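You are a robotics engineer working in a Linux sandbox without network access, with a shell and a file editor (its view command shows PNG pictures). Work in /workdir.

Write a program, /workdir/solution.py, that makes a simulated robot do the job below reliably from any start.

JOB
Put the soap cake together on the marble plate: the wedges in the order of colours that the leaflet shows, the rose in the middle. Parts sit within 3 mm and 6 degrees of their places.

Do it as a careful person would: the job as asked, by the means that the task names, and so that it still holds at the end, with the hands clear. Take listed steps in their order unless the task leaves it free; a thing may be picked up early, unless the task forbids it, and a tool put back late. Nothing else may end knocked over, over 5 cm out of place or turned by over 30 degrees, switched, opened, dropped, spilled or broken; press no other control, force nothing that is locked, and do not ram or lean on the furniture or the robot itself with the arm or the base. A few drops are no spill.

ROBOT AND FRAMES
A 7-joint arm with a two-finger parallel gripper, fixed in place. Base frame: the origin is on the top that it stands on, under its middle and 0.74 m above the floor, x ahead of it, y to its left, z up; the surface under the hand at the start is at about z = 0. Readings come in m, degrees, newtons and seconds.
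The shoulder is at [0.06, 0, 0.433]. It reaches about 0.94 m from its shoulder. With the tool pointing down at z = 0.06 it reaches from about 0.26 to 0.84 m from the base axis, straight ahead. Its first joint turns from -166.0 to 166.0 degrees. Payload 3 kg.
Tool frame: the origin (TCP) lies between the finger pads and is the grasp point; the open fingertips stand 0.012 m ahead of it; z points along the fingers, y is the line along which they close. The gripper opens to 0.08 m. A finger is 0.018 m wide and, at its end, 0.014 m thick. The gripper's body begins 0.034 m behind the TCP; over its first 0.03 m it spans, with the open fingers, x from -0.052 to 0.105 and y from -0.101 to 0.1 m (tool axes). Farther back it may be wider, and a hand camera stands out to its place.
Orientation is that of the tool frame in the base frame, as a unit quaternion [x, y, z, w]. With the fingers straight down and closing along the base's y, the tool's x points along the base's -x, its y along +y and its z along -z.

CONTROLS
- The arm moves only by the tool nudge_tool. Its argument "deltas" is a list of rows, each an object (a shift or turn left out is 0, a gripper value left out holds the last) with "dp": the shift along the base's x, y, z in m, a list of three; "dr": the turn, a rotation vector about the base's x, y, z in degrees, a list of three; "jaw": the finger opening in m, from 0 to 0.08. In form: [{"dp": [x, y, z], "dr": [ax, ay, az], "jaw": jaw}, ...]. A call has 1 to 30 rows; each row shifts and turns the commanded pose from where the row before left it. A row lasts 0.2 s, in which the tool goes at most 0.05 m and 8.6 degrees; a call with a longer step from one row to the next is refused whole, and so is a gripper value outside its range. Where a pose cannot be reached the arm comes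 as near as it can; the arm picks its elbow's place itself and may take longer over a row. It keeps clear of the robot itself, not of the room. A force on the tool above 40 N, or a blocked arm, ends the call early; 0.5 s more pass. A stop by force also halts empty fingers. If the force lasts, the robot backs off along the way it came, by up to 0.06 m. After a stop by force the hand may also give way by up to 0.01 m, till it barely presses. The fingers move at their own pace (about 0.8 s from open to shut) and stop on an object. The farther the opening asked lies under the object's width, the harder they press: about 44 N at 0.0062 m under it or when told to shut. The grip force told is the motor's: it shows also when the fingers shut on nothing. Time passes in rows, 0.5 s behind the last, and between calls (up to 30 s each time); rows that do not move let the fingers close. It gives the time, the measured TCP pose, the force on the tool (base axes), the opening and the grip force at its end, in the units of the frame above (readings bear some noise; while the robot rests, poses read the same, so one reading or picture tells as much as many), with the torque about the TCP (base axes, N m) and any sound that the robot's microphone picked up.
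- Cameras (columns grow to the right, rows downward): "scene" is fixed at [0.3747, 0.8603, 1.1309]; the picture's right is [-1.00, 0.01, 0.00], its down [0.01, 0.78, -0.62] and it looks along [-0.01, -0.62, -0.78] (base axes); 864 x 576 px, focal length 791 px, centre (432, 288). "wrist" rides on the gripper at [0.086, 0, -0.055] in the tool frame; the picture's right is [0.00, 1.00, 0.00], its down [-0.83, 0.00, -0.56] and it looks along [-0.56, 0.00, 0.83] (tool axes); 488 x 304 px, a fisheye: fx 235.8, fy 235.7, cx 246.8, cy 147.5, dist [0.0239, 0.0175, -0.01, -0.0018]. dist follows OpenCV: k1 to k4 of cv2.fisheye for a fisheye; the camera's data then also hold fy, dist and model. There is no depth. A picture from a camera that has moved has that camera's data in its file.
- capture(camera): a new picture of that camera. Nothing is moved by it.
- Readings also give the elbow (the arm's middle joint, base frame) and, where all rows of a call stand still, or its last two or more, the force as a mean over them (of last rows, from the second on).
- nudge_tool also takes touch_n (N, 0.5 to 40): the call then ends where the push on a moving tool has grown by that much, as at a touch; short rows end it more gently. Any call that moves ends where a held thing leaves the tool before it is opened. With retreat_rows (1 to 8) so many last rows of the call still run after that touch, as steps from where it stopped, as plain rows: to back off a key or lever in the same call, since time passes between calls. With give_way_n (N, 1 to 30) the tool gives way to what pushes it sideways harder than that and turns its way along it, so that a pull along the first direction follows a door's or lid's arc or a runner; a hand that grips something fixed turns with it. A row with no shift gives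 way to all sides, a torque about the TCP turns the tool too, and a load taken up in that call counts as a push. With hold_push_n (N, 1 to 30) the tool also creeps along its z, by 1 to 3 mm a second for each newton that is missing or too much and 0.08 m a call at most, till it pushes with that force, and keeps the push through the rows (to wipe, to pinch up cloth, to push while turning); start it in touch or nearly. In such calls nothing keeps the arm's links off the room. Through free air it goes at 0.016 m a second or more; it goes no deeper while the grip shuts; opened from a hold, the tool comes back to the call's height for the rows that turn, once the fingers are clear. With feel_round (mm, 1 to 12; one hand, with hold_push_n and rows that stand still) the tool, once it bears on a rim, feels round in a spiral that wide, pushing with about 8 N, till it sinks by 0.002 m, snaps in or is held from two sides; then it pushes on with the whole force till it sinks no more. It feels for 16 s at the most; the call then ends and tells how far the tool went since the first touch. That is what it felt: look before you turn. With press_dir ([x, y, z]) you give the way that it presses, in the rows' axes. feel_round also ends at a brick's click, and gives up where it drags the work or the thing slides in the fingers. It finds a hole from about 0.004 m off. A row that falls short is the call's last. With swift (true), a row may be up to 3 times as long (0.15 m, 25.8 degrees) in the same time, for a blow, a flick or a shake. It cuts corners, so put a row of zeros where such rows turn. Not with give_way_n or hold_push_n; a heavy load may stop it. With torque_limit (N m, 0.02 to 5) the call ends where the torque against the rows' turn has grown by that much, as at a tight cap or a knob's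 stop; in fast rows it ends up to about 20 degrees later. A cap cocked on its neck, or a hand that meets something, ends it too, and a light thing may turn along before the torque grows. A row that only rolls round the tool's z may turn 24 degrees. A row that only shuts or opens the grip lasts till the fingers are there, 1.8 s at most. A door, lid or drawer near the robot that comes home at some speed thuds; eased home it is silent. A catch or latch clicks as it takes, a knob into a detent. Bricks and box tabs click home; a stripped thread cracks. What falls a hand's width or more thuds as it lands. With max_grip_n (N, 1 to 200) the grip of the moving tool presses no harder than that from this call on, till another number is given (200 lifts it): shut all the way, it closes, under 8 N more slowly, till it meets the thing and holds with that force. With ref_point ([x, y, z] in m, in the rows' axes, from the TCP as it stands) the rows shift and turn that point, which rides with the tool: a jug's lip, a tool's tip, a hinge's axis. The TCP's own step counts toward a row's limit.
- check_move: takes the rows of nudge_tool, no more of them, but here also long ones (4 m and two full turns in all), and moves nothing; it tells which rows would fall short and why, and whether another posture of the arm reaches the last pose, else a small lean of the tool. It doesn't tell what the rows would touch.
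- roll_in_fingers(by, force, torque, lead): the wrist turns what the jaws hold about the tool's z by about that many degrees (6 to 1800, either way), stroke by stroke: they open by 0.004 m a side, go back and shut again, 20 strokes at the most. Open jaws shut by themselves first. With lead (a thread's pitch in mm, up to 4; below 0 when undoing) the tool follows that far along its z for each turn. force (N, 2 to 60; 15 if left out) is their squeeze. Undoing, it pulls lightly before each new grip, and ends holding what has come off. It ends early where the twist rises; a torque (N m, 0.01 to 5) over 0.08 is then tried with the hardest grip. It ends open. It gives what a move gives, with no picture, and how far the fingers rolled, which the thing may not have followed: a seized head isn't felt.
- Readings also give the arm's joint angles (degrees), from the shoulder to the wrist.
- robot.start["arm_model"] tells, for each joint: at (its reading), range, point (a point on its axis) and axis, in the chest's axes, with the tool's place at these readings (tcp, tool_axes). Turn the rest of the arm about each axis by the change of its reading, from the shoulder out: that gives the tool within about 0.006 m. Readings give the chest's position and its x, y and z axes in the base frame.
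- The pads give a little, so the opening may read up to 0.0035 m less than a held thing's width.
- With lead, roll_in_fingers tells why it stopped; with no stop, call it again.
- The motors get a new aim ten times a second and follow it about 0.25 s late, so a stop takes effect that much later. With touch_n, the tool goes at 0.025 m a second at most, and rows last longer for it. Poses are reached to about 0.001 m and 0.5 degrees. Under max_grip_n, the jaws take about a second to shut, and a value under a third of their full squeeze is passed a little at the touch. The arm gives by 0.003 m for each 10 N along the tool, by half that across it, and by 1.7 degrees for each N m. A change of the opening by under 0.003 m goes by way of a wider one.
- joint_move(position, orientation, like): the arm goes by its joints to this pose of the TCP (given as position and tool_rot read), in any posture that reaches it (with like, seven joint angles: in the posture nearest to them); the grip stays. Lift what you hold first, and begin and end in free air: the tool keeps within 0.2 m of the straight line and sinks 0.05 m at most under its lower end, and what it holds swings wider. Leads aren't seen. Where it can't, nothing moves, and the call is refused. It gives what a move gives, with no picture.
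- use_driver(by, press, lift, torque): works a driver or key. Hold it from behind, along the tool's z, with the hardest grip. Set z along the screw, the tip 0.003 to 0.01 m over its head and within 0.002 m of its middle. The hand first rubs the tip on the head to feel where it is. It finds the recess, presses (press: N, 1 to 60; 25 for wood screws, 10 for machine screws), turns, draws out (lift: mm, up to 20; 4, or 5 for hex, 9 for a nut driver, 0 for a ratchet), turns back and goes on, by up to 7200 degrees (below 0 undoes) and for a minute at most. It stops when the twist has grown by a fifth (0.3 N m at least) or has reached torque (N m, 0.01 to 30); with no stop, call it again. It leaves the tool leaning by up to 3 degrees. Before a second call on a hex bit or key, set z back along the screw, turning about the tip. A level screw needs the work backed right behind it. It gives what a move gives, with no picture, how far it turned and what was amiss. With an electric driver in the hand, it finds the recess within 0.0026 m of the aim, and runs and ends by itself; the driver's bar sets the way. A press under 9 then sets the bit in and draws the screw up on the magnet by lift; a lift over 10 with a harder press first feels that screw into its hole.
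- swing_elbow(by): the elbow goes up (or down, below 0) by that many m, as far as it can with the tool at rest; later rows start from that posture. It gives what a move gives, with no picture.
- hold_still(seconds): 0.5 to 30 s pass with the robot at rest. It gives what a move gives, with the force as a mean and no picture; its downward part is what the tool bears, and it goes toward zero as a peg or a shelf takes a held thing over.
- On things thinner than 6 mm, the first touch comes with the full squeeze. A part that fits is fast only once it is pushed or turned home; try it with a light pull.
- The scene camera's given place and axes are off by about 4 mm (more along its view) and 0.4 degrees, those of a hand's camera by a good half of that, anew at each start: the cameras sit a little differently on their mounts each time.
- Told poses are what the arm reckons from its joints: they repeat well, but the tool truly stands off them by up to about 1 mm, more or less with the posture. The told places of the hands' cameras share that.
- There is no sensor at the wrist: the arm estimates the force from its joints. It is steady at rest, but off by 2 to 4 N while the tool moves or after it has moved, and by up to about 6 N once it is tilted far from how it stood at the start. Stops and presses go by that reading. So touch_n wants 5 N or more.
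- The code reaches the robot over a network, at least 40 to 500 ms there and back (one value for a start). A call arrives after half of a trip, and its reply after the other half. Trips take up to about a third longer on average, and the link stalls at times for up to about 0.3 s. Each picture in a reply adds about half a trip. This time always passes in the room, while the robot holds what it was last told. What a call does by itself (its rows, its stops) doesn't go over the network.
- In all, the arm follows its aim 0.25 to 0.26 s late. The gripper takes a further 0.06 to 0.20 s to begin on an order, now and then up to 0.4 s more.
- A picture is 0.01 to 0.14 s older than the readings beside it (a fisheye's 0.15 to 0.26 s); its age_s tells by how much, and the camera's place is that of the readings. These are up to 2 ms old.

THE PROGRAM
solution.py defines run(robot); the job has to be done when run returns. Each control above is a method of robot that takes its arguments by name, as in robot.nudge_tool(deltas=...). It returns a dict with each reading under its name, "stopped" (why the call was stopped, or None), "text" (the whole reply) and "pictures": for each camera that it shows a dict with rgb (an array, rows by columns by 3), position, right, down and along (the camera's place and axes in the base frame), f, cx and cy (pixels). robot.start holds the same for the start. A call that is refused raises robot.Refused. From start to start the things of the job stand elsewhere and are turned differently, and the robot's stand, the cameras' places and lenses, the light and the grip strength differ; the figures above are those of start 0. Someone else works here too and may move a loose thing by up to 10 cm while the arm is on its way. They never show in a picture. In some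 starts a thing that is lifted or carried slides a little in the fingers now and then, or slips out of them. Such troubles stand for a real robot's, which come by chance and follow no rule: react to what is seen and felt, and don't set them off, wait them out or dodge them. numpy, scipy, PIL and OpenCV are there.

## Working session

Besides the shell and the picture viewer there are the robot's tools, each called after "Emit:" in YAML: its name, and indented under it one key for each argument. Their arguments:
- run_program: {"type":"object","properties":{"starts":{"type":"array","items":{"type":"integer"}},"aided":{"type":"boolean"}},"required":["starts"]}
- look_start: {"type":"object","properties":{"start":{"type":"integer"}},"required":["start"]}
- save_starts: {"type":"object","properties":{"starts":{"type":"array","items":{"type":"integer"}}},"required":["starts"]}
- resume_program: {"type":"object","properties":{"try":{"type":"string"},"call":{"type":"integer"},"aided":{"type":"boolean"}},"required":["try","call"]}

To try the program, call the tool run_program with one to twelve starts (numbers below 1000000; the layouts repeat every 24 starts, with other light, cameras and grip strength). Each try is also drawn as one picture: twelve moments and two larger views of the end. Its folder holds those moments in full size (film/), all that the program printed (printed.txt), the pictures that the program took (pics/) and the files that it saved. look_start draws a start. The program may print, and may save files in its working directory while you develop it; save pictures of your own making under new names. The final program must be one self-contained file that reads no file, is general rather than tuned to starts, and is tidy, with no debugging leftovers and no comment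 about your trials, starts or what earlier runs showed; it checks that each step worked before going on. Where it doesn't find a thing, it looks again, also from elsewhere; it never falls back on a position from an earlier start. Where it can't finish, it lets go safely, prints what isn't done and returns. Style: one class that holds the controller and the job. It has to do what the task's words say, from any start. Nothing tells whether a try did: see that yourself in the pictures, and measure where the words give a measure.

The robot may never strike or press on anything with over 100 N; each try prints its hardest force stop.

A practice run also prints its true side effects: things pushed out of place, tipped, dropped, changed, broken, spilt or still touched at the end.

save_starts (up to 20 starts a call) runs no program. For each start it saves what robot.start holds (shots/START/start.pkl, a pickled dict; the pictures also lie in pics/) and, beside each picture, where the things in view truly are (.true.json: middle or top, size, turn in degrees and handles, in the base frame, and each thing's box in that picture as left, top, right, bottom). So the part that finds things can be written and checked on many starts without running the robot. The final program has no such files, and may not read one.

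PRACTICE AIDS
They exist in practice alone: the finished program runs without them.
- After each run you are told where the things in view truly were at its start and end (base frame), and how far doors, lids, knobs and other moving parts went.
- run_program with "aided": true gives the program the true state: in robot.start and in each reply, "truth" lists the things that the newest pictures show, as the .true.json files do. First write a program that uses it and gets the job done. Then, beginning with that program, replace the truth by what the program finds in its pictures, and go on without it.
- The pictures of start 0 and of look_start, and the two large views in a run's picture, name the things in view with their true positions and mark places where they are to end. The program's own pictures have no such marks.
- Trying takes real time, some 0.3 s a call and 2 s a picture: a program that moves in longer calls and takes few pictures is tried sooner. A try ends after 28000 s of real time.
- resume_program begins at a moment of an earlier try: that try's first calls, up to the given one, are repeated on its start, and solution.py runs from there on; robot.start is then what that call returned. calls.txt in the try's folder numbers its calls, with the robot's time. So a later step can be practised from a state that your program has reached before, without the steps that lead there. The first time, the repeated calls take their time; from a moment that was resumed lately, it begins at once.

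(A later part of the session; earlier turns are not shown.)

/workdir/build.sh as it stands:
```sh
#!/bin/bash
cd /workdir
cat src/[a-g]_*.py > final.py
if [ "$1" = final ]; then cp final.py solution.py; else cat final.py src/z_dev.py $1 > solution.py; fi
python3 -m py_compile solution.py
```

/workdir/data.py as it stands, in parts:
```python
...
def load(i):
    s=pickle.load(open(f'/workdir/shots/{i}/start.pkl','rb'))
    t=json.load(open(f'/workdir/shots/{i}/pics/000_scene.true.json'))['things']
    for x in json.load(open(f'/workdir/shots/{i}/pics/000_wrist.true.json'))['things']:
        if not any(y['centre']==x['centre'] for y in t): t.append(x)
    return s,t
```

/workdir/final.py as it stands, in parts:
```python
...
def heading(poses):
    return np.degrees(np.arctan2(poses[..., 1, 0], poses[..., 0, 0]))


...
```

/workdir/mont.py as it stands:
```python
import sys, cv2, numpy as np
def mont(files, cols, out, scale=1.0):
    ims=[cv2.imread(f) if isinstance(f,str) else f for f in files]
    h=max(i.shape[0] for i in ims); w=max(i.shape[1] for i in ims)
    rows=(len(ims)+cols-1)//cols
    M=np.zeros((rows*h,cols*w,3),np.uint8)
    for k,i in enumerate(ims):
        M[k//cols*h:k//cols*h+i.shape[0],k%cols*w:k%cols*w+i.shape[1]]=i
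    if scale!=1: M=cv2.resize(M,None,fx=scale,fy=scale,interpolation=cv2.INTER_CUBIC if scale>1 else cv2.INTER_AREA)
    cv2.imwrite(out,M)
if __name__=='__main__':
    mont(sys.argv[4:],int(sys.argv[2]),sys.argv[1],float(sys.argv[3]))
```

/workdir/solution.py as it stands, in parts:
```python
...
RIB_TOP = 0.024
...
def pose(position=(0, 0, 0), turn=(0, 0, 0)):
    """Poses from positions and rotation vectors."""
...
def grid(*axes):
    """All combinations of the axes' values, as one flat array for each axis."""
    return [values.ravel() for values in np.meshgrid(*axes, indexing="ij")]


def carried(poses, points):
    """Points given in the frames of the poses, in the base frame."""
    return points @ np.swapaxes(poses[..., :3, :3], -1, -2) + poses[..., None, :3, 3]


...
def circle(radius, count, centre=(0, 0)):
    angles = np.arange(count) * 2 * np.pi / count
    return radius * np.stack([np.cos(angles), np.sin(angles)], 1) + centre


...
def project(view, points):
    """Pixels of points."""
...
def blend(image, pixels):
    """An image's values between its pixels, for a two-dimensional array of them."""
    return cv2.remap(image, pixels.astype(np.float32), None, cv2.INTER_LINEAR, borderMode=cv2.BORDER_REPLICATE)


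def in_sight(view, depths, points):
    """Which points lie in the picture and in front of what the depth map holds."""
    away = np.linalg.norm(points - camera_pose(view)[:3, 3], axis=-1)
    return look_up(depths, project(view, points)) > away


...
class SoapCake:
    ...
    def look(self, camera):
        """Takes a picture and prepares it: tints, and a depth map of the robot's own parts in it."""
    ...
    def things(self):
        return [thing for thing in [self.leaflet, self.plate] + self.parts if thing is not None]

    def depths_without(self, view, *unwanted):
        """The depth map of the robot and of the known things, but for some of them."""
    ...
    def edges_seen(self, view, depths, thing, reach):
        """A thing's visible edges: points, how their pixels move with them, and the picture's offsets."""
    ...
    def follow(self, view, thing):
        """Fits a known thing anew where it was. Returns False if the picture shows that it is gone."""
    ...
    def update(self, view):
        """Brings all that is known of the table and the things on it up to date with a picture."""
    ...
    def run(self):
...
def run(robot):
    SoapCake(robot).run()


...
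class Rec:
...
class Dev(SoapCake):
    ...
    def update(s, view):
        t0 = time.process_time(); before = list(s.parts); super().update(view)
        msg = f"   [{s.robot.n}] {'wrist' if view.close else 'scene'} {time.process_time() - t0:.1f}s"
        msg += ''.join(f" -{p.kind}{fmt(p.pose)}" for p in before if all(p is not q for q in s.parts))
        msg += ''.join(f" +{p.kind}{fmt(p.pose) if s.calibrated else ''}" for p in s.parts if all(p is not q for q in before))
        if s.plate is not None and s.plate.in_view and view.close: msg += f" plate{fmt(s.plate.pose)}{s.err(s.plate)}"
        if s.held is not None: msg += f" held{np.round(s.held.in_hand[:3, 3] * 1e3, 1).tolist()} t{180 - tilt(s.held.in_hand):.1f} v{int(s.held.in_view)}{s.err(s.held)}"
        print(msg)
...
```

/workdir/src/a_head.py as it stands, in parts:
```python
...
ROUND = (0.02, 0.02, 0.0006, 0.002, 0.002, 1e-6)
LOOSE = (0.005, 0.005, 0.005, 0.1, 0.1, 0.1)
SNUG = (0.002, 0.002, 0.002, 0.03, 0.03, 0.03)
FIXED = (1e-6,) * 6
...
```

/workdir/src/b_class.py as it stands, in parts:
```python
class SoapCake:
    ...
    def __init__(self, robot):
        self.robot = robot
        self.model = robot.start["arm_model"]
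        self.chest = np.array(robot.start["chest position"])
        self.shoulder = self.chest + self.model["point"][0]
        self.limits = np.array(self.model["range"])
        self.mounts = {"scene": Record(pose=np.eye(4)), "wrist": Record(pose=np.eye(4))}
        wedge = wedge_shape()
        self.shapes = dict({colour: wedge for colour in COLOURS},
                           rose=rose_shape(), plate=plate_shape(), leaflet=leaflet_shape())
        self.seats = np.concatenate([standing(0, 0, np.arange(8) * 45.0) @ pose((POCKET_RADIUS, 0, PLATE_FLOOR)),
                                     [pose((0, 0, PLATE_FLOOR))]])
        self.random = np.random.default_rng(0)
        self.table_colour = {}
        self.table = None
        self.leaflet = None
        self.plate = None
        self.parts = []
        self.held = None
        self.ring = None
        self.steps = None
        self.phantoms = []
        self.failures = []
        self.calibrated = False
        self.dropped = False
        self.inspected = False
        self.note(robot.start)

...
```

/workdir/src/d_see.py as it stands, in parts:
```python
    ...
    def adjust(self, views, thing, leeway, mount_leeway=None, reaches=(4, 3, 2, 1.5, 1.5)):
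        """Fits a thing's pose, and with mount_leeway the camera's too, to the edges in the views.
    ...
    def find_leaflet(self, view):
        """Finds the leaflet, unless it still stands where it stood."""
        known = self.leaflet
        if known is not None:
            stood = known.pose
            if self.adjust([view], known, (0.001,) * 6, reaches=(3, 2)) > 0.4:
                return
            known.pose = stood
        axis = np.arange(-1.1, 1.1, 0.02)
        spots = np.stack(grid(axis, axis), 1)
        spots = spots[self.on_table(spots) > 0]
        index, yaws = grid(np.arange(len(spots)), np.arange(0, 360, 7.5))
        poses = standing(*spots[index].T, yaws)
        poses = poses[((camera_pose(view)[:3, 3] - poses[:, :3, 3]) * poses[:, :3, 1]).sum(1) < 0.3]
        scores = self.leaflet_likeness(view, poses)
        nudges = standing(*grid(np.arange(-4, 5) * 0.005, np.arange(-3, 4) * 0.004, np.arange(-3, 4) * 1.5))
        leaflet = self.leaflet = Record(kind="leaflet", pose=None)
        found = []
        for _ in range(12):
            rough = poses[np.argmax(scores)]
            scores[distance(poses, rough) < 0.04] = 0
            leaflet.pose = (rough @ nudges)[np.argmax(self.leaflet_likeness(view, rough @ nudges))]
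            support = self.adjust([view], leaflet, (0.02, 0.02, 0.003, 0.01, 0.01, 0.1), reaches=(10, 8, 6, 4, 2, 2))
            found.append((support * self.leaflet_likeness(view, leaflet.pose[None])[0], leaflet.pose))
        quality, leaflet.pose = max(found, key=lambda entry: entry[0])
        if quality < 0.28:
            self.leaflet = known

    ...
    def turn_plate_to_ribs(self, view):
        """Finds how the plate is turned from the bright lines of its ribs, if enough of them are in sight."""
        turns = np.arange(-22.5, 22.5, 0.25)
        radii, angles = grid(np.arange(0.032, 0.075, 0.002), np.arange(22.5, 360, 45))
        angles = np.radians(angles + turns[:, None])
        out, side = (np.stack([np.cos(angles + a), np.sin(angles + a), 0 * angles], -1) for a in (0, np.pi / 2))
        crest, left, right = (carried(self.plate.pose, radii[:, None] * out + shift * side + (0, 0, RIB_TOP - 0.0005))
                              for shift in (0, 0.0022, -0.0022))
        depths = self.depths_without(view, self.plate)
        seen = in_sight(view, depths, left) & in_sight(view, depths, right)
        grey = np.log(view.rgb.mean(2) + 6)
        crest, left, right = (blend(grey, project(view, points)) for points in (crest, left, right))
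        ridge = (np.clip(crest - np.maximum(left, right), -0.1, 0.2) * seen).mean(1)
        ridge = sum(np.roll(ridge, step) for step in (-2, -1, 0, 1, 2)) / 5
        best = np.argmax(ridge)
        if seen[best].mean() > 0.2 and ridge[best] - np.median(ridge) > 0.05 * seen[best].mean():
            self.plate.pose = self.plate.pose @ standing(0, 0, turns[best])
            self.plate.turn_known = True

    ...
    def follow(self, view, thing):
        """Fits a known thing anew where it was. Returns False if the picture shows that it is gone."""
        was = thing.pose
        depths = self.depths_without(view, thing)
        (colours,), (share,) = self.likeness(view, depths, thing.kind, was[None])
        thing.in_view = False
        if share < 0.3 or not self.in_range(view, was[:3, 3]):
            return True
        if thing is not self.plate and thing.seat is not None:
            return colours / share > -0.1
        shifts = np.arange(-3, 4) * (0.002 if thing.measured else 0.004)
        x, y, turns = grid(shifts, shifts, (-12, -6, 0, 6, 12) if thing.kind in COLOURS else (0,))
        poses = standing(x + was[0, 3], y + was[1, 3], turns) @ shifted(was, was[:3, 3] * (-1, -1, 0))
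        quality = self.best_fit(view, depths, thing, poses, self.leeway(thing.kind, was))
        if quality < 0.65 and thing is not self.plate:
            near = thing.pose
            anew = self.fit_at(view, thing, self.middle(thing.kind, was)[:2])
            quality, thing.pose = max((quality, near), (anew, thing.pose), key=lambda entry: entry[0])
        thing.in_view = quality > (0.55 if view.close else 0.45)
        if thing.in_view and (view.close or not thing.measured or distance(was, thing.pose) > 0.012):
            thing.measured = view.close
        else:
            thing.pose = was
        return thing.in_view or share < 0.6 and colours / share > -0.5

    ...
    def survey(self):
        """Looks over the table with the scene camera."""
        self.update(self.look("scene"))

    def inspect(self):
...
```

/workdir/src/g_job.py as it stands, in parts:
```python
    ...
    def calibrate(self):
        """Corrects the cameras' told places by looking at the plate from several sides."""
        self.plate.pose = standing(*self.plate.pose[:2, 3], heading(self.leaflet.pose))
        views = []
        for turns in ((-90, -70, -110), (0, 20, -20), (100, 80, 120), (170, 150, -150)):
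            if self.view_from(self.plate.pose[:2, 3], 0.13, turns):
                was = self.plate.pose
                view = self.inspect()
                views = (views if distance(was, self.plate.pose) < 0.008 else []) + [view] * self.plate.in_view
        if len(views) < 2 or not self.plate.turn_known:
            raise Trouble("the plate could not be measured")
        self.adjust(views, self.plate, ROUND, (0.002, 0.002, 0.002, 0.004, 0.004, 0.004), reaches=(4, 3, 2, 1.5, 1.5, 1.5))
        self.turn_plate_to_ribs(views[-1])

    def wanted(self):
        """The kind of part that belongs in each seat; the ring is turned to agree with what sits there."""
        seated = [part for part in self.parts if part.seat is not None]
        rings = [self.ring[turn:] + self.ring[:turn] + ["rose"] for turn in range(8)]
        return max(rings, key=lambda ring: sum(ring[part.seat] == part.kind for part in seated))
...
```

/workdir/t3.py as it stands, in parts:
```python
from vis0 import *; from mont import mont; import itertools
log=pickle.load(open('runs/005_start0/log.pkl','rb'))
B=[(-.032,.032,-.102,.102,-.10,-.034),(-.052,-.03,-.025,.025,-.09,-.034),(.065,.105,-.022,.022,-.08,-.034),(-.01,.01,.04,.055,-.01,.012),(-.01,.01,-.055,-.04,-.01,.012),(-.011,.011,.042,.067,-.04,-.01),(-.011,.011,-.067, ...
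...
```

Emit:
run_program:
  starts: [2]
  aided: true

```text
start 2: the program ran to its end; ended at 12 s after 6 calls; force stops 0; side effects: none; picture: runs/008_start2/film.png
truly, at the start (base frame, m): marble plate middle [0.547, 0.239, 0.012], turned 14.0 degrees; pink soap wedge middle [0.795, 0.205, 0.029], turned 174.0 degrees; purple soap wedge middle [0.246, 0.399, 0.029], turned -31.0 degrees; yellow soap wedge middle [0.718, 0.159, 0.029], turned 71.0 degrees; black soap wedge middle [0.363, 0.31, 0.029], turned 12.0 degrees; pink soap wedge middle [0.24, 0.125, 0.029], turned 65.0 degrees; purple soap wedge middle [0.657, 0.056, 0.029], turned -118.0 degrees; yellow soap wedge middle [0.444, 0.066, 0.029], turned -45.0 degrees; black soap wedge middle [0.905, 0.155, 0.029], turned 3.0 degrees; soap rose middle [0.292, -0.042, 0.036], turned -120.0 degrees; soap cake leaflet middle [0.533, 0.484, 0.133], turned 0.0 degrees
truly, at the end (base frame, m): marble plate middle [0.547, 0.239, 0.012], turned 14.0 degrees; pink soap wedge middle [0.795, 0.205, 0.029], turned 174.0 degrees; purple soap wedge middle [0.246, 0.399, 0.029], turned -31.0 degrees; yellow soap wedge middle [0.718, 0.159, 0.029], turned 71.0 degrees; black soap wedge middle [0.363, 0.31, 0.029], turned 12.0 degrees; pink soap wedge middle [0.24, 0.125, 0.029], turned 65.0 degrees; purple soap wedge middle [0.657, 0.056, 0.029], turned -118.0 degrees; yellow soap wedge middle [0.444, 0.066, 0.029], turned -45.0 degrees; black soap wedge middle [0.905, 0.155, 0.029], turned 3.0 degrees; soap rose middle [0.292, -0.042, 0.036], turned -120.0 degrees; soap cake leaflet middle [0.533, 0.484, 0.133], turned 0.0 degrees
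   [2] scene 2.5s +yellow +purple +pink +yellow +purple +pink +rose +black +black
   [6] wrist 0.3s plate(0.5479,0.2361,-0.0014 h0.1 t0.0) err[0.9, -2.9, -1.4] -13.9d T0
Traceback (most recent call last):
  File "solution.py", line 1484, in run
    job = Dev(rec); job.run()
                    ~~~~~~~^^
  File "solution.py", line 1416, in run
    if not self.step():
           ~~~~~~~~~^^
  File "solution.py", line 1402, in step
    self.calibrate()
    ~~~~~~~~~~~~~~^^
  File "solution.py", line 1233, in calibrate
    views = (views if distance(was, self.plate.pose) < 0.008 else []) + [view] * self.plate.in_view
                                                                        ~~~~~~~^~~~~~~~~~~~~~~~~~~~
TypeError: can't multiply sequence by non-int of type 'numpy.bool'
```

```bash
cd /workdir; wc -l src/*; cat > replay.py <<'EOF'
"""replay(run, upto): runs the run's own solution.py (or the current one) on the logged replies; stops before call number upto+1."""
import pickle,glob,io,contextlib,numpy as np
class Stop(BaseException): pass
class Refused(Exception): pass
class Play:
    Refused=Refused
    def __init__(s,log,upto): s.log=log; s.start=log[0][2]; s.n=0; s.upto=upto
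    def __getattr__(s,name):
        def f(**k):
            if s.n>=s.upto or s.n+1>=len(s.log): raise Stop()
            s.n+=1; nm,kk,rep=s.log[s.n]
            if nm!=name: print('DIVERGED at',s.n,nm,name); raise Stop()
            if isinstance(rep,str): raise Refused(rep)
            return rep
        return f
def rundir(r): return glob.glob(f'/workdir/runs/{int(r):03d}_*')[0]
def replay(r,upto,current=False,quiet=True):
    d=rundir(r); log=pickle.load(open(d+'/log.pkl','rb')); G={}
    exec(open('/workdir/solution.py' if current else d+'/solution.py').read(),G)
    job=G['Dev'](G['Rec'](Play(log,upto)))
    try:
        with contextlib.redirect_stdout(io.StringIO()) if quiet else contextlib.nullcontext(): job.run()
    except Stop: pass
    return job,G,log
def view_of(job,log,n):
    """prepared view of the capture with call number n, with the job's present readings"""
    r=job.robot; job.robot=type('R',(),{'capture':staticmethod(lambda camera: log[n][2])})
    try: return job.look(log[n][1]['camera'])
    finally: job.robot=r
def draw(job,G,view,things=None,scale=1):
    import cv2
    im=cv2.resize(np.ascontiguousarray(view.rgb[...,::-1].astype(np.uint8)),None,fx=scale,fy=scale,interpolation=cv2.INTER_CUBIC)
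    for t in things or job.things():
        P=job.edges_seen(view,job.depths_without(view,t),t,2)[0]
        for p in (G['project'](view,P)+.5)*scale-.5: cv2.circle(im,(int(round(p[0])),int(round(p[1]))),0 if scale<2 else 1,(255,255,0),-1)
    return im
EOF
cat > t7.py <<'EOF'
from replay import *
import cv2
j,G,log=replay(8,5); globals().update({k:v for k,v in G.items() if not k.startswith('__')})
v=view_of(j,log,6); j.follow(v,j.plate); self=j; view=v
turns = np.arange(-22.5, 22.5, 0.25)
radii, angles = grid(np.arange(0.032, 0.075, 0.002), np.arange(22.5, 360, 45))
angles = np.radians(angles + turns[:, None])
out, side = (np.stack([np.cos(angles + a), np.sin(angles + a), 0 * angles], -1) for a in (0, np.pi / 2))
grey = np.log(view.rgb.mean(2) + 6)
for w in (0.0015,0.0022,0.003):
    crest, left, right = (carried(self.plate.pose, radii[:, None] * out + shift * side + (0, 0, RIB_TOP - 0.0005)) for shift in (0, w, -w))
    depths = self.depths_without(view, self.plate)
    seen = in_sight(view, depths, left) & in_sight(view, depths, right)
    crest, left, right = (blend(grey, project(view, points)) for points in (crest, left, right))
    print(seen.mean()); print(np.round(100*(np.clip(crest - np.maximum(left, right), -0.1, 0.2) * seen).mean(1)[::4]).astype(int).tolist()); print(np.round(100*((crest - (left+ right)/2) * seen).mean(1)[::4]).astype(int).tolist())
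cv2.imwrite('v/a.png',draw(j,G,v,scale=2))
EOF
python3 t7.py
```

```text
  414 src/a_head.py
   41 src/b_class.py
   98 src/c_kin.py
  438 src/d_see.py
  151 src/e_plan.py
   64 src/f_move.py
  224 src/g_job.py
   59 src/z_dev.py
 1489 total
1.0
[-4, -4, -4, -3, -3, -3, -2, -2, -2, -2, -2, -1, -1, -1, -1, -1, -1, -1, -1, -1, -2, -2, -2, -2, -2, -2, -3, -3, -4, -5, -6, -6, -6, -6, -5, -2, -3, -4, -4, -5, -7, -6, -6, -5, -5]
[0, 0, 0, 0, 0, 0, 0, 1, 0, 0, 0, 0, 0, 0, 0, 0, 0, 0, 0, 0, 0, 0, 0, 0, 0, 1, 1, 1, 1, 0, -1, -2, -3, -4, -1, 6, 3, -1, 0, -3, -4, -1, 0, 0, 0]
1.0
[-5, -5, -5, -4, -4, -3, -3, -2, -2, -2, -2, -2, -1, -1, -2, -2, -2, -2, -2, -2, -2, -2, -2, -2, -3, -3, -4, -4, -5, -6, -7, -8, -8, -7, -5, -1, 0, -2, -3, -6, -7, -7, -7, -6, -6]
[1, 1, 0, 1, 1, 1, 1, 1, 1, 0, 0, 0, 0, 0, 0, 0, 0, 0, 0, 0, 0, 0, 1, 1, 1, 1, 1, 1, 1, 0, -1, -3, -5, -6, -2, 7, 7, 2, -2, -6, -6, -3, -1, 0, 1]
1.0
[-6, -5, -5, -5, -4, -4, -3, -2, -2, -2, -2, -2, -2, -2, -2, -2, -2, -2, -2, -2, -2, -2, -2, -3, -3, -3, -4, -5, -6, -7, -8, -8, -8, -8, -6, 0, 0, -1, -3, -6, -8, -8, -7, -7, -6]
[1, 1, 1, 1, 1, 1, 2, 2, 2, 1, 1, 1, 1, 1, 0, 0, 0, 0, 0, 1, 1, 1, 1, 1, 2, 2, 2, 2, 1, 0, -2, -5, -7, -9, -4, 6, 11, 6, -3, -10, -10, -5, -1, 0, 1]
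```

View /workdir/v/a.png

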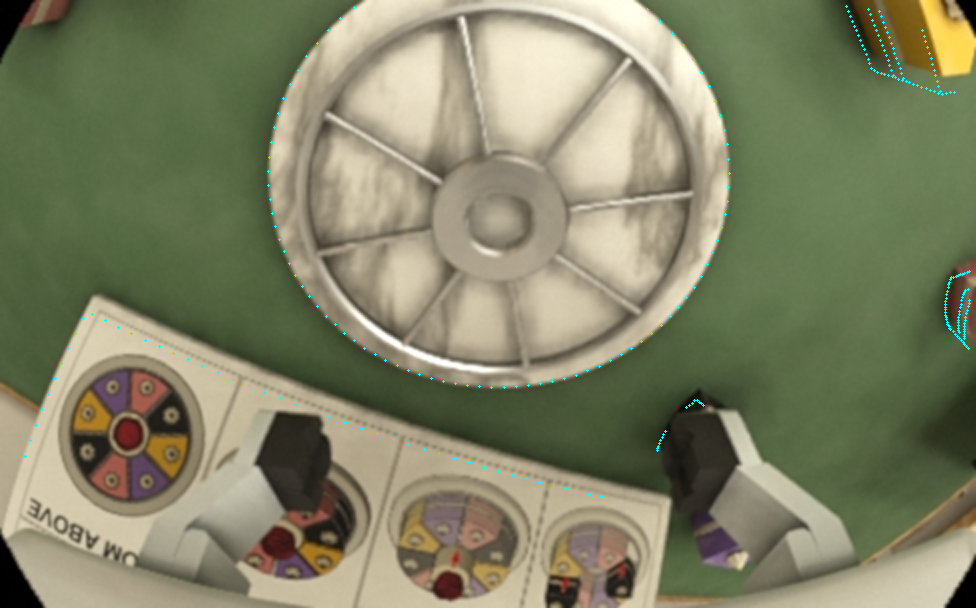

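```bash
cd /workdir; python3 - <<'EOF'
s=open('src/d_see.py').read()
s=s.replace("for shift in (0, 0.0022, -0.0022))","for shift in (0, 0.003, -0.003))")
s=s.replace("ridge = (np.clip(crest - np.maximum(left, right), -0.1, 0.2) * seen).mean(1)","ridge = (np.clip(crest - (left + right) / 2, -0.3, 0.3) * seen).mean(1)")
s=s.replace("ridge[best] - np.median(ridge) > 0.05 * seen[best].mean()","ridge[best] - np.median(ridge) > 0.03 * seen[best].mean()")
s=s.replace('''        self.update(self.look("scene"))
''','''        view = self.look("scene")
        self.update(view)
        if self.plate is not None and self.plate.in_view:
            self.overview = view
''')
s=s.replace("thing.in_view = quality > (0.55 if view.close else 0.45)","thing.in_view = bool(quality > (0.55 if view.close else 0.45))")
open('src/d_see.py','w').write(s)
s=open('src/g_job.py').read()
s=s.replace('''        self.turn_plate_to_ribs(views[-1])
''','''        self.turn_plate_to_ribs(views[-1])
        scene, wide = self.overview, (10, 8, 6, 4, 2, 2)
        if self.adjust([scene], self.plate, FIXED, (0.004, 0.004, 0.006, 0.007, 0.007, 0.007), wide) < 0.4:
            scene.mount.pose = np.eye(4)
        self.adjust([scene], self.leaflet, LEANING, reaches=wide)
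''')
open('src/g_job.py','w').write(s)
s=open('src/d_see.py').read()
s=s.replace("(0.02, 0.02, 0.003, 0.01, 0.01, 0.1)","LEANING")
open('src/d_see.py','w').write(s)
s=open('src/a_head.py').read()
s=s.replace("LOOSE = (","LEANING = (0.02, 0.02, 0.003, 0.01, 0.01, 0.1)\nLOOSE = (")
open('src/a_head.py','w').write(s)
s=open('src/b_class.py').read()
s=s.replace("        self.table = None\n","        self.overview = None\n        self.table = None\n")
open('src/b_class.py','w').write(s)
EOF
./build.sh
```

```text
(no output)
```

Emit:
run_program:
  starts: [2]
  aided: true

```text
start 2: the program ran to its end; ended at 2139 s after 1075 calls; force stops 0; side effects: cake wedge is still touched; picture: runs/009_start2/film.png
truly, at the start (base frame, m): marble plate middle [0.547, 0.239, 0.012], turned 14.0 degrees; pink soap wedge middle [0.795, 0.205, 0.029], turned 174.0 degrees; purple soap wedge middle [0.246, 0.399, 0.029], turned -31.0 degrees; yellow soap wedge middle [0.718, 0.159, 0.029], turned 71.0 degrees; black soap wedge middle [0.363, 0.31, 0.029], turned 12.0 degrees; pink soap wedge middle [0.24, 0.125, 0.029], turned 65.0 degrees; purple soap wedge middle [0.657, 0.056, 0.029], turned -118.0 degrees; yellow soap wedge middle [0.444, 0.066, 0.029], turned -45.0 degrees; black soap wedge middle [0.905, 0.155, 0.029], turned 3.0 degrees; soap rose middle [0.292, -0.042, 0.036], turned -120.0 degrees; soap cake leaflet middle [0.533, 0.484, 0.133], turned 0.0 degrees
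truly, at the end (base frame, m): marble plate middle [0.547, 0.239, 0.012], turned 14.0 degrees; pink soap wedge middle [0.56, 0.189, 0.045], turned -76.0 degrees; purple soap wedge middle [0.502, 0.266, 0.045], turned 150.0 degrees; yellow soap wedge middle [0.496, 0.227, 0.045], turned -166.0 degrees; black soap wedge middle [0.159, 0.491, 0.124], turned -150.0 degrees; pink soap wedge middle [0.534, 0.289, 0.045], turned 105.0 degrees; purple soap wedge middle [0.593, 0.213, 0.045], turned -30.0 degrees; yellow soap wedge middle [0.598, 0.252, 0.045], turned 16.0 degrees; black soap wedge middle [0.905, 0.155, 0.029], turned 3.0 degrees; soap rose middle [0.292, -0.042, 0.036], turned -120.0 degrees; soap cake leaflet middle [0.533, 0.484, 0.133], turned 0.0 degrees
=[0.9, -1.4, 1.2]
REL [1008] black (0.5214,0.1923,0.0156 h-120.4 t0.3) F=[0.9, -1.4, 1.2] clock 2003.9
   seat black None (-0.0390,-0.0381,0.0150 h-135.5 t2.4) err[0.1, -2.0, -1.8] -0.8d T0
   [1011] wrist 0.8s
PICK [1011] black (0.5194,0.1910,0.0142 h-120.8 t2.5) err[0.1, -2.0, -1.8] -0.8d T0 tilt 3 seat=True q=[23, 26, 0, 135, 0, 21, 53]
   gap 0.0483 in hand[0.1, -0.7, 32.6] v0
   [1021] wrist 1.3s plate(0.5474,0.2377,-0.0005 h14.6 t0.1) err[0.4, -1.2, -0.5] 0.6d T0 held[-0.6, 0.9, 31.4] t2.8 v1 err[0.5, -1.5, -0.6] 0.4d T2
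   [1024] wrist 0.8s held[-1.0, 1.1, 31.0] t3.4 v1 err[0.5, -1.6, 0.1] -0.5d T1
   [1026] stopped: stopped in row 4: the force on the tool changed by as much as was asked; the commanded pose now lies on the ro F=[-0.5, -0.8, -0.6]
REL [1026] black (0.5216,0.1928,0.0159 h-120.5 t0.4) F=[-0.5, -0.8, -0.6] clock 2038.3
   seat black None (-0.0373,-0.0303,0.0259 h-134.1 t2.6) err[-1.4, 3.8, 9.4] 0.5d T0
   [1029] wrist 0.8s
PICK [1029] black (0.5189,0.1991,0.0254 h-119.5 t2.5) err[-1.4, 3.8, 9.4] 0.5d T0 tilt 3 seat=True q=[25, 26, -2, 133, 0, 25, 53]
   gap 0.0481 in hand[0.7, 1.6, 32.1] v0
   [1039] wrist 1.4s plate(0.5476,0.2377,-0.0007 h14.6 t0.1) err[0.6, -1.3, -0.7] 0.6d T0 held[-0.7, 0.2, 34.1] t6.8 v1 err[-4.0, 3.4, 6.7] 0.1d T3
   [1045] wrist 0.7s held[-0.9, -0.1, 34.5] t6.1 v1 err[-2.6, 2.0, 7.6] 0.1d T5
   [1047] stopped: stopped in row 6: the force on the tool changed by as much as was asked; the commanded pose now lies on the ro F=[0.3, 1.3, -1.8]
REL [1047] black (0.1605,0.4905,0.0055 h-119.9 t0.1) F=[0.3, 1.3, -1.8] clock 2080.4
   [1050] wrist 0.8s
PICK [1050] black (0.1646,0.4859,-0.0016 h-120.8 t0.3) err[0.8, -2.0, -1.6] 0.2d T0 tilt 10 seat=False q=[76, 25, 3, 140, 14, 11, 94]
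   gap 0.0479 in hand[-5.6, -0.4, 32.2] v1
   [1059] wrist 0.8s held[-5.6, 0.4, 31.7] t11.3 v1 err[0.8, -1.1, -1.8] 0.3d T0
REL [1061] black (0.1592,0.4901,-0.0011 h-149.9 t0.2) F=[0.8, 0.7, 0.2] clock 2111.1
   [1064] wrist 0.9s
   [1067] wrist 0.8s
PICK [1067] black (0.1593,0.4897,-0.0012 h-149.9 t0.2) err[1.3, -2.4, -1.2] 0.1d T0 tilt 0 seat=True q=[111, 32, -27, 133, 39, 23, 111]
   gap 0.0479 in hand[-0.1, 0.4, 32.7] v1
Trying again: there is no free way for the arm.
   [1074] wrist 0.7s held[-0.7, 0.2, 32.0] t1.7 v1 err[0.8, -1.3, -1.6] 0.2d T0
   [1075] scene 0.1s held[-0.7, 0.2, 32.0] t1.7 v1 err[0.8, -1.3, -1.6] 0.2d T0
Trying again: there is no free way for the arm.
END [('black', [1, 5]), ('rose', [8])] cpu 276 mount [-0.9  1.5  0.8]
```

```bash
cd /workdir; head -75 runs/009_start2/printed.txt | cut -c1-190; grep -c . runs/009_start2/printed.txt; grep Trying runs/009_start2/printed.txt | sort | uniq -c
```

```text
   [2] scene 2.4s +yellow +purple +pink +yellow +purple +pink +rose +black +black
   [6] wrist 0.3s plate(0.5478,0.2364,-0.0013 h13.6 t0.0) err[0.8, -2.6, -1.3] -0.4d T0
   [9] wrist 1.4s plate(0.5493,0.2379,-0.0015 h13.9 t0.0) err[2.3, -1.1, -1.5] -0.1d T0
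   [14] wrist 0.7s plate(0.5473,0.2391,-0.0013 h13.9 t0.0) err[0.3, 0.1, -1.3] -0.1d T0
   [17] wrist 0.8s plate(0.5460,0.2378,-0.0012 h14.1 t0.1) err[-1.0, -1.1, -1.2] 0.1d T0
   [21] wrist 0.8s plate(0.5470,0.2397,-0.0012 h12.6 t0.1) err[0.0, 0.7, -1.2] -1.4d T0
PICK [21] pink (0.7958,0.2039,-0.0007 h173.9 t0.1) err[0.8, -1.1, -0.7] -0.1d T0 tilt 0 seat=True q=[13, 64, 5, 63, -5, 53, -66]
   gap 0.0479 in hand[0.0, -1.0, 33.1] v1
   [32] wrist 0.9s plate(0.5480,0.2379,-0.0013 h13.6 t0.1) err[1.0, -1.1, -1.3] -0.4d T0 held[0.4, 0.9, 32.4] t0.7 v1 err[1.3, -0.7, -1.1] 0.0d T0
   [35] wrist 1.6s plate(0.5477,0.2381,-0.0015 h13.4 t0.1) err[0.7, -0.9, -1.5] -0.6d T0 held[0.7, 1.2, 32.4] t0.4 v1 err[1.3, -1.2, -1.2] -0.4d T1
   [37] stopped: stopped in row 6: the force on the tool changed by as much as was asked; the commanded pose now lies on the ro F=[0.7, -0.3, 0.0]
REL [37] pink (0.5601,0.1875,0.0152 h-76.4 t0.4) F=[0.7, -0.3, 0.0] clock 79.2
   seat pink 6 (0.0001,-0.0002,-0.0002 h0.0 t1.2) err[0.5, -1.4, -1.8] -0.1d T0
   [40] wrist 1.5s plate(0.5479,0.2381,-0.0017 h13.9 t0.1) err[0.9, -0.9, -1.7] -0.1d T0
   [44] wrist 0.7s
PICK [44] pink (0.2405,0.1240,-0.0005 h64.8 t0.1) err[0.6, -1.1, -0.5] -0.2d T0 tilt 0 seat=True q=[-8, 15, 20, 168, -109, 5, -34]
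   gap 0.0479 in hand[-0.1, 0.1, 32.4] v1
   [56] wrist 1.5s plate(0.5476,0.2379,-0.0013 h13.9 t0.1) err[0.6, -1.1, -1.3] -0.1d T0 held[-0.8, 0.4, 32.2] t0.4 v1 err[0.9, -0.4, -0.5] -0.3d T0
   [59] wrist 1.1s plate(0.5476,0.2380,-0.0012 h14.9 t0.1) err[0.6, -1.0, -1.2] 0.9d T0 held[-0.9, 0.8, 33.3] t0.9 v1 err[0.2, -1.0, -1.5] -0.1d T0
   [61] stopped: stopped in row 6: the force on the tool changed by as much as was asked; the commanded pose now lies on the ro F=[0.9, -1.0, -0.2]
REL [61] pink (0.5343,0.2880,0.0141 h105.0 t0.1) F=[0.9, -1.0, -0.2] clock 128.0
   seat pink 2 (0.0004,0.0009,-0.0004 h0.8 t0.9) err[1.5, -0.2, -1.3] -1.6d T0
   [64] wrist 1.9s plate(0.5475,0.2382,-0.0012 h13.4 t0.1) err[0.5, -0.8, -1.2] -0.6d T0
   [67] wrist 1.1s plate(0.5475,0.2393,-0.0009 h13.4 t0.2) err[0.5, 0.4, -0.9] -0.6d T0
PICK [67] purple (0.6578,0.0550,-0.0016 h-118.3 t0.1) err[0.8, -1.0, -1.6] -0.3d T0 tilt 0 seat=True q=[9, 38, -4, 114, 4, 28, -150]
   gap 0.0479 in hand[-0.9, 0.3, 32.7] v1
   [78] wrist 1.6s plate(0.5476,0.2385,-0.0016 h14.1 t0.1) err[0.6, -0.5, -1.6] 0.1d T0 held[-1.5, 1.1, 31.7] t0.6 v1 err[0.2, -0.8, -1.0] -0.7d T0
   [81] wrist 1.7s plate(0.5475,0.2383,-0.0017 h14.4 t0.2) err[0.6, -0.7, -1.7] 0.4d T0 held[-1.5, 0.9, 31.6] t0.5 v1 err[0.3, -0.6, -1.0] -1.0d T0
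   [83] stopped: stopped in row 5: the force on the tool changed by as much as was asked; the commanded pose now lies on the ro F=[1.6, -0.4, -2.0]
Trying again: the purple part did not go into its seat.
   [85] wrist 2.0s plate(0.5475,0.2384,-0.0018 h13.6 t0.2) err[0.5, -0.5, -1.8] -0.4d T0 held[-1.5, 1.4, 31.7] t0.4 v1 err[0.1, -0.5, -1.2] -0.8d T1
   [86] scene 0.2s held[-1.5, 1.4, 31.7] t0.4 v1 err[0.1, -0.5, -1.2] -0.8d T1
   [89] wrist 1.8s plate(0.5476,0.2382,-0.0017 h14.4 t0.3) err[0.6, -0.7, -1.7] 0.4d T0 held[-1.9, 1.5, 32.0] t0.6 v1 err[0.4, -1.1, -1.5] -0.4d T0
   [91] stopped: stopped in row 6: the force on the tool changed by as much as was asked; the commanded pose now lies on the ro F=[-0.4, 0.0, -0.6]
REL [91] purple (0.5928,0.2111,0.0142 h-30.9 t0.4) F=[-0.4, 0.0, -0.6] clock 188.8
   seat purple 7 (0.0009,0.0016,0.0008 h1.5 t1.1) err[-1.1, -1.0, -2.0] -1.9d T0
   [94] wrist 1.7s plate(0.5476,0.2384,-0.0018 h13.1 t0.3) err[0.6, -0.6, -1.8] -0.9d T0
   [101] wrist 1.0s
PICK [101] purple (0.2463,0.3975,-0.0013 h-31.8 t0.0) err[0.3, -1.5, -1.3] -0.8d T0 tilt 0 seat=True q=[60, 22, 4, 146, -7, 11, -169]
   gap 0.0479 in hand[-0.8, 1.4, 31.7] v1
   [114] wrist 1.4s plate(0.5475,0.2374,-0.0012 h15.1 t0.2) err[0.6, -1.6, -1.2] 1.1d T0 held[1.4, -0.6, 27.9] t2.8 v1 err[-1.8, -3.0, 1.8] -1.4d T0
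   [117] wrist 0.4s held[2.4, -0.4, 26.2] t3.8 v1 err[-2.6, -3.8, 4.2] -2.3d T3
   [119] stopped: stopped in row 6: the force on the tool changed by as much as was asked; the commanded pose now lies on the ro F=[1.2, -0.4, -0.3]
REL [119] purple (0.5496,-0.0796,0.0041 h149.7 t0.2) F=[1.2, -0.4, -0.3] clock 244.7
   [122] wrist 0.5s
PICK [122] purple (0.5520,-0.0781,0.0034 h153.7 t0.2) err[-0.9, -2.0, 3.4] 1.7d T0 tilt 0 seat=True q=[-2, 28, -6, 133, -1, 21, -68]
   gap 0.0481 in hand[2.0, -0.6, 34.0] v1
   [131] wrist 0.4s held[-0.7, -1.4, 35.8] t0.2 v1 err[0.8, -1.2, -0.8] -0.2d T0
   [134] wrist 1.5s plate(0.5474,0.2375,-0.0011 h15.1 t0.2) err[0.5, -1.5, -1.1] 1.1d T0 held[-1.0, -1.0, 35.9] t0.2 v1 err[0.2, -1.2, -0.4] 0.4d T0
   [137] wrist 1.3s plate(0.5475,0.2375,-0.0012 h15.4 t0.1) err[0.5, -1.5, -1.2] 1.4d T0 held[-0.8, -1.2, 36.6] t0.4 v1 err[0.6, -1.5, -0.9] -0.3d T0
   [139] stopped: stopped in row 6: the force on the tool changed by as much as was asked; the commanded pose now lies on the ro F=[2.3, -1.4, 0.1]
REL [139] purple (0.5025,0.2639,0.0150 h150.0 t0.3) F=[2.3, -1.4, 0.1] clock 283.5
   seat purple 3 (0.0005,-0.0014,-0.0000 h0.1 t1.1) err[0.6, -1.6, -1.2] 0.1d T0
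   [142] wrist 1.4s plate(0.5476,0.2375,-0.0012 h15.1 t0.1) err[0.6, -1.5, -1.2] 1.1d T0
   [145] wrist 0.7s plate(0.5497,0.2380,-0.0011 h9.4 t0.1) err[2.7, -1.0, -1.1] -4.6d T0
PICK [145] yellow (0.4437,0.0647,-0.0008 h-45.4 t0.1) err[-0.2, -1.3, -0.8] -0.4d T0 tilt 0 seat=True q=[13, 19, -2, 155, 6, 7, -40]
   gap 0.0479 in hand[-0.6, -1.5, 32.5] v1
   [155] wrist 1.7s plate(0.5479,0.2379,-0.0008 h15.6 t0.1) err[0.9, -1.1, -0.8] 1.6d T0 held[0.7, -1.2, 31.5] t0.3 v1 err[1.0, -0.3, -1.4] -0.4d T0
   [158] wrist 0.5s held[1.0, -1.0, 32.0] t0.0 v1 err[0.4, -0.8, -1.3] -0.3d T0
REL [160] yellow (0.5981,0.2513,0.0147 h15.5 t0.1) F=[0.4, -2.5, 0.8] clock 324.7
   seat yellow 0 (0.0002,-0.0007,-0.0003 h-0.2 t1.0) err[-0.0, 0.0, -1.1] -0.4d T0
   [163] wrist 1.3s plate(0.5478,0.2380,-0.0010 h15.6 t0.1) err[0.8, -1.0, -1.0] 1.6d T0
   [166] wrist 1.6s plate(0.5469,0.2387,-0.0009 h15.6 t0.1) err[-0.1, -0.3, -0.9] 1.6d T0
PICK [166] yellow (0.7188,0.1580,-0.0015 h70.7 t0.3) err[0.6, -0.9, -1.5] -0.3d T0 tilt 0 seat=True q=[15, 48, -2, 95, 2, 37, -148]
   gap 0.0479 in hand[-0.5, -0.1, 32.0] v1
   [178] wrist 1.6s plate(0.5474,0.2375,-0.0010 h12.6 t0.1) err[0.5, -1.5, -1.0] -1.4d T0 held[-2.8, 0.7, 30.9] t0.6 v1 err[0.7, -2.0, -1.3] -0.4d T0
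   [181] wrist 0.5s held[-2.7, 0.9, 31.4] t0.7 v1 err[0.5, -1.3, -1.2] -0.1d T0
REL [183] yellow (0.5506,0.0102,-0.0013 h-179.8 t0.4) F=[0.4, 0.1, 0.1] clock 376.8
   [186] wrist 0.7s
PICK [186] yellow (0.5507,0.0108,-0.0013 h-179.8 t0.3) err[0.6, -1.3, -1.3] 0.2d T0 tilt 0 seat=True q=[6, 27, -4, 137, 8, 16, 85]
   gap 0.0479 in hand[0.2, 0.9, 32.2] v1
   [195] wrist 1.3s plate(0.5475,0.2378,-0.0011 h14.6 t0.1) err[0.5, -1.2, -1.1] 0.6d T0 held[-0.2, 0.7, 32.0] t0.3 v1 err[0.9, -1.0, -1.2] 0.4d T0
   [198] wrist 0.1s held[-0.5, 0.5, 31.5] t1.1 v1 err[-0.6, -1.3, -0.3] -2.3d T0
   [200] stopped: stopped in row 4: the force on the tool changed by as much as was asked; the commanded pose now lies on the ro F=[-0.5, -1.0, -1.0]
Trying again: the yellow part did not go into its seat.
456
      6 Trying again: the black part did not go into its seat.
      2 Trying again: the plate is not clearly where it was.
      1 Trying again: the purple part did not go into its seat.
      1 Trying again: the way down to the plate was not free.
      1 Trying again: the yellow part did not go into its seat.
      2 Trying again: there is no free way for the arm.
```

```bash
cd /workdir; cat > t8.py <<'EOF'
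from replay import *
import cv2
from mont import mont
G={}; exec(open('runs/009_start2/solution.py').read(),G); globals().update({k:v for k,v in G.items() if not k.startswith('__')})
log=pickle.load(open('runs/009_start2/log.pkl','rb'))[:330]; pickle.dump(log,open('runs/009_start2/log.pkl','wb'))
last=None; out=[]
for n,(nm,k,r) in enumerate(log):
    if nm!='capture': last=r
    elif k['camera']=='wrist':
        p=r['pictures']['wrist']; T=pose(last['position'],Rotation.from_quat(last['tool_rot']).as_rotvec(degrees=True))
        C=pose(p['position'],Rotation.from_matrix(np.column_stack([p['right'],p['down'],p['along']])).as_rotvec(degrees=True)); M=np.linalg.inv(T)@C
        out.append(np.r_[M[:3,3]*1e3,Rotation.from_matrix(M[:3,:3]).as_rotvec(degrees=True)])
out=np.array(out); print(out.mean(0).round(2),out.std(0).round(2),np.abs(out-out.mean(0)).max(0).round(2))
for n in range(79,92):
    nm,k,r=log[n]
    if nm!='capture': print(n,len(k.get('deltas',[])),r['position'],r['wrist_force'],r['clock'],(r['stopped'] or '')[:20])
print(log[83][2]['text'][:900])
ims=[]
class Spy(Dev):
    def look(s,c):
        if getattr(s,'v',None) is not None and s.vn in (26,32,114,117,171,178):
            pass
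        s.v=super().look(c); s.vn=s.robot.n; return s.v
    def fit_held(s,view):
        super().fit_held(view)
        if s.robot.n in (32,114,117,178,198): ims.append(draw(s,G,view,[s.held],3)[200:912,350:1150])
        if s.robot.n>=198: raise Stop()
    def follow(s,view,t):
        r=super().follow(view,t)
        if s.robot.n in range(168,174) and t.kind=='yellow' and t.in_view and len(ims)==3: ims.append(draw(s,G,view,[t],3)[200:912,350:1150])
        return r
try:
    with contextlib.redirect_stdout(io.StringIO()): Spy(Rec(Play(log,200))).run()
except Stop: pass
mont(ims,3,'v/a.png',.6)
EOF
python3 t8.py
```

```text
[ 8.620e+01  6.000e-02 -5.457e+01 -2.677e+01 -2.682e+01  8.713e+01] [0.78 0.79 0.14 0.06 0.07 0.05] [1.77 1.51 0.44 0.16 0.21 0.11]
79 5 [0.592, 0.2136, 0.1212] [0.8, 0.7, -2.7] 162.6 
80 7 [0.5921, 0.2131, 0.0587] [2.5, 0.9, -2.7] 166.4 
82 4 [0.5921, 0.2133, 0.0576] [1.5, 0.4, -3.1] 170.3 
83 7 [0.5928, 0.2136, 0.0494] [1.6, -0.4, -2.0] 172.1 stopped in row 5: th
84 8 [0.5919, 0.2135, 0.1295] [-0.8, -0.9, -1.2] 174.5 
87 4 [0.592, 0.2134, 0.1212] [-1.0, -1.6, -1.0] 179.2 
88 7 [0.5923, 0.2136, 0.0585] [-0.1, 1.2, -0.4] 183.1 
90 4 [0.5926, 0.2144, 0.0572] [0.8, 0.6, -0.7] 186.9 
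91 7 [0.5928, 0.2139, 0.0462] [-0.4, 0.0, -0.6] 188.8 stopped in row 6: th
clock: 172.1
position: [0.5928, 0.2136, 0.0494]
tool_rot: [0.865, 0.502, 0.002, 0.001]
wrist_force: [1.6, -0.4, -2.0]
moment: [-0.06, 0.18, 0.0]
finger_gap: 0.0479
grasp_force: 12.6
joint angles: [-10.6, 53.0, 28.9, 111.5, -52.3, 29.3, -184.1]
elbow: [0.358, -0.015, 0.5659]
joints allow a turn about the tool's z of: [360.0, -30.0]
chest position: [-0.0, -0.0, 0.433]
chest axes: [[1.0, 0.0, 0.0], [0.0, 1.0, 0.0], [0.0, 0.0, 1.0]]
stopped in row 5: the force on the tool changed by as much as was asked; the commanded pose now lies on the row's line, as far along as the tool got
```

View /workdir/v/a.png

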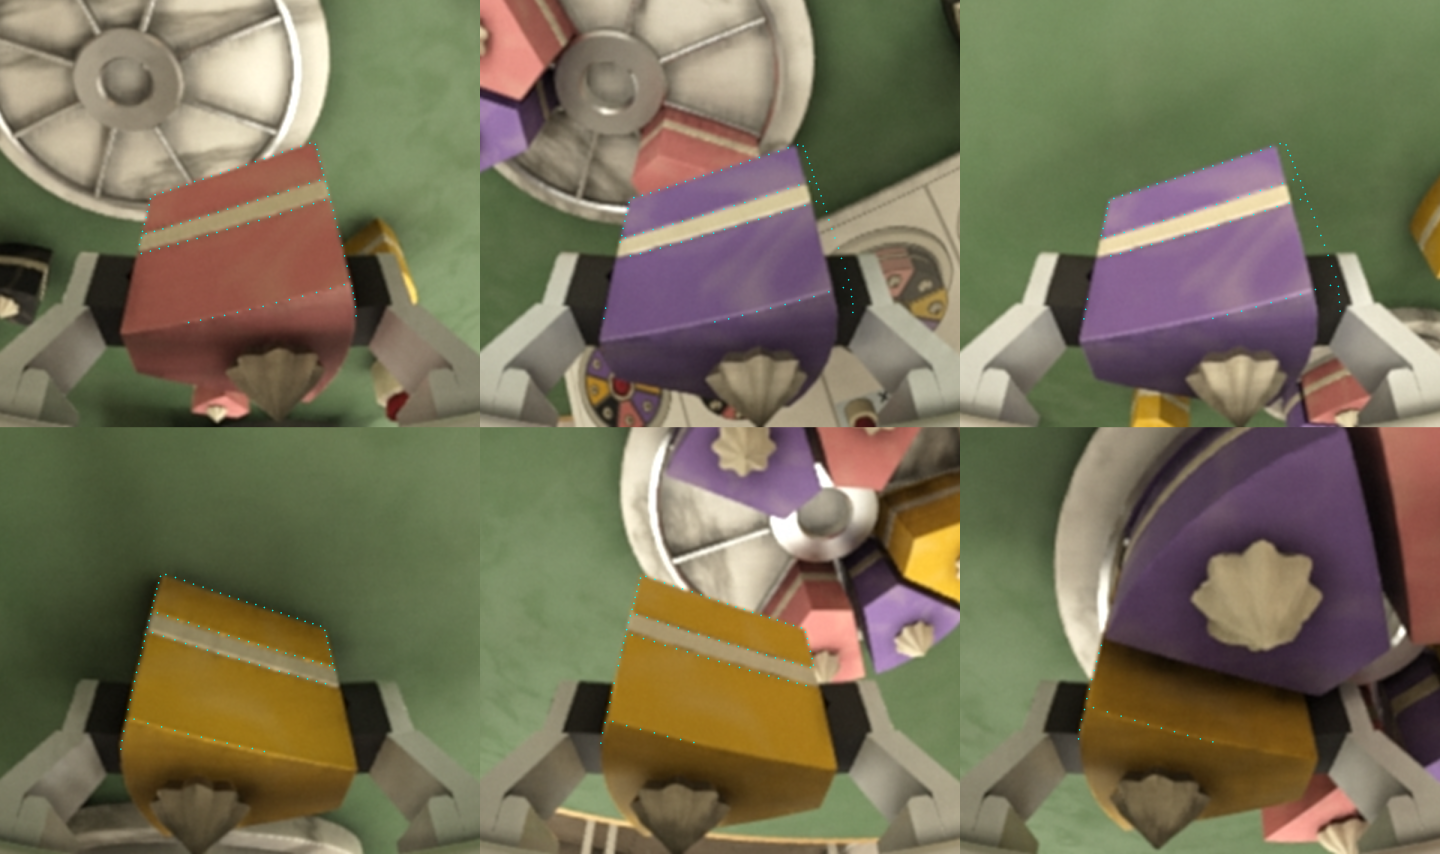

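```bash
cd /workdir; cat > t9.py <<'EOF'
from replay import *
G={}; exec(open('final.py').read(),G); globals().update({k:v for k,v in G.items() if not k.startswith('__')})
log=pickle.load(open('runs/009_start2/log.pkl','rb'))
last=log[0][2]; A=[];B=[];N=[]
for n,(nm,k,r) in enumerate(log):
    if nm!='capture': last=r
    if n==0 or nm=='capture' and k['camera']=='wrist':
        p=r['pictures']['wrist']; T=pose(last['position'],Rotation.from_quat(last['tool_rot']).as_rotvec(degrees=True))
        A.append(np.hstack([T[:3,:3],np.eye(3)[:,:2]])); B.append(np.array(p['position'])-T[:3,3]); N.append((n,p.get('age_s'),np.round(T[:3,3],3).tolist(),round(heading(T))))
x=np.linalg.lstsq(np.vstack(A),np.concatenate(B),rcond=None)[0]; print((x*1e3).round(2)); res=np.array([b-a@x for a,b in zip(A,B)])*1e3; print(res.std(0))
for n,r in list(zip(N,res))[:22]: print(n,r.round(1))
print({k:v for k,v in log[6][2].items() if k!='pictures' and k!='truth'}); print({k:v for k,v in p.items() if k!='rgb'})
EOF
python3 t9.py
```

```text
[ 8.566e+01  1.000e-02 -5.457e+01  1.040e+00 -6.200e-01]
[0.15153485 0.15937678 0.13981259]
(0, 0.191, [0.456, 0.164, 0.243], 180) [-0.2 -0.1  0.2]
(6, 0.198, [0.545, 0.244, 0.13], -63) [-0.1  0.3  0.1]
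(9, 0.185, [0.548, 0.236, 0.13], 26) [-0.   0.   0.2]
(14, 0.175, [0.549, 0.238, 0.13], 126) [ 0.2 -0.  -0.1]
(17, 0.181, [0.547, 0.239, 0.13], -164) [-0.  0.  0.]
(21, 0.186, [0.795, 0.21, 0.127], -96) [ 0.2 -0.1  0.1]
(27, 0.17, [0.795, 0.204, 0.032], -96) [-0.  -0.2 -0.1]
(32, 0.173, [0.558, 0.188, 0.143], 13) [-0.   0.1  0.1]
(35, 0.176, [0.559, 0.188, 0.059], 14) [ 0.2 -0.1 -0. ]
(40, 0.2, [0.56, 0.188, 0.143], 14) [-0.   0.4 -0.2]
(44, 0.187, [0.236, 0.13, 0.127], -26) [ 0.  0. -0.]
(50, 0.174, [0.241, 0.125, 0.032], -25) [ 0.1 -0.4 -0.1]
(56, 0.195, [0.535, 0.288, 0.142], 14) [-0.1  0.1  0.1]
(59, 0.182, [0.536, 0.289, 0.06], 14) [0.  0.2 0. ]
(64, 0.194, [0.535, 0.287, 0.142], 15) [ 0.1 -0.   0.1]
(67, 0.176, [0.657, 0.053, 0.125], -28) [-0.3  0.1  0.1]
(73, 0.184, [0.658, 0.055, 0.03], -28) [-0.1  0.1  0.1]
(78, 0.177, [0.592, 0.213, 0.143], 59) [-0.   0.2  0.1]
(81, 0.183, [0.592, 0.213, 0.059], 60) [0.1 0.  0.1]
(85, 0.179, [0.592, 0.214, 0.13], 60) [-0.   0.1 -0.2]
(89, 0.174, [0.592, 0.214, 0.058], 60) [ 0.  -0.3 -0.2]
(94, 0.169, [0.593, 0.214, 0.141], 60) [ 0.1 -0.2 -0. ]
{'stopped': None, 'text': 'taken', 'taken': ''}
{'position': array([0.6497, 0.2392, 0.0975]), 'right': array([-0.5134, -0.858 ,  0.013 ]), 'down': array([-0.6935,  0.4237,  0.5828]), 'along': array([-0.5056,  0.2901, -0.8126]), 'f': 235.8, 'cx': 246.8, 'cy': 147.5, 'fy': 235.7, 'dist': array([ 0.0239,  0.0175, -0.01  , -0.0018]), 'model': 'fisheye', 'age_s': 0.184}
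```

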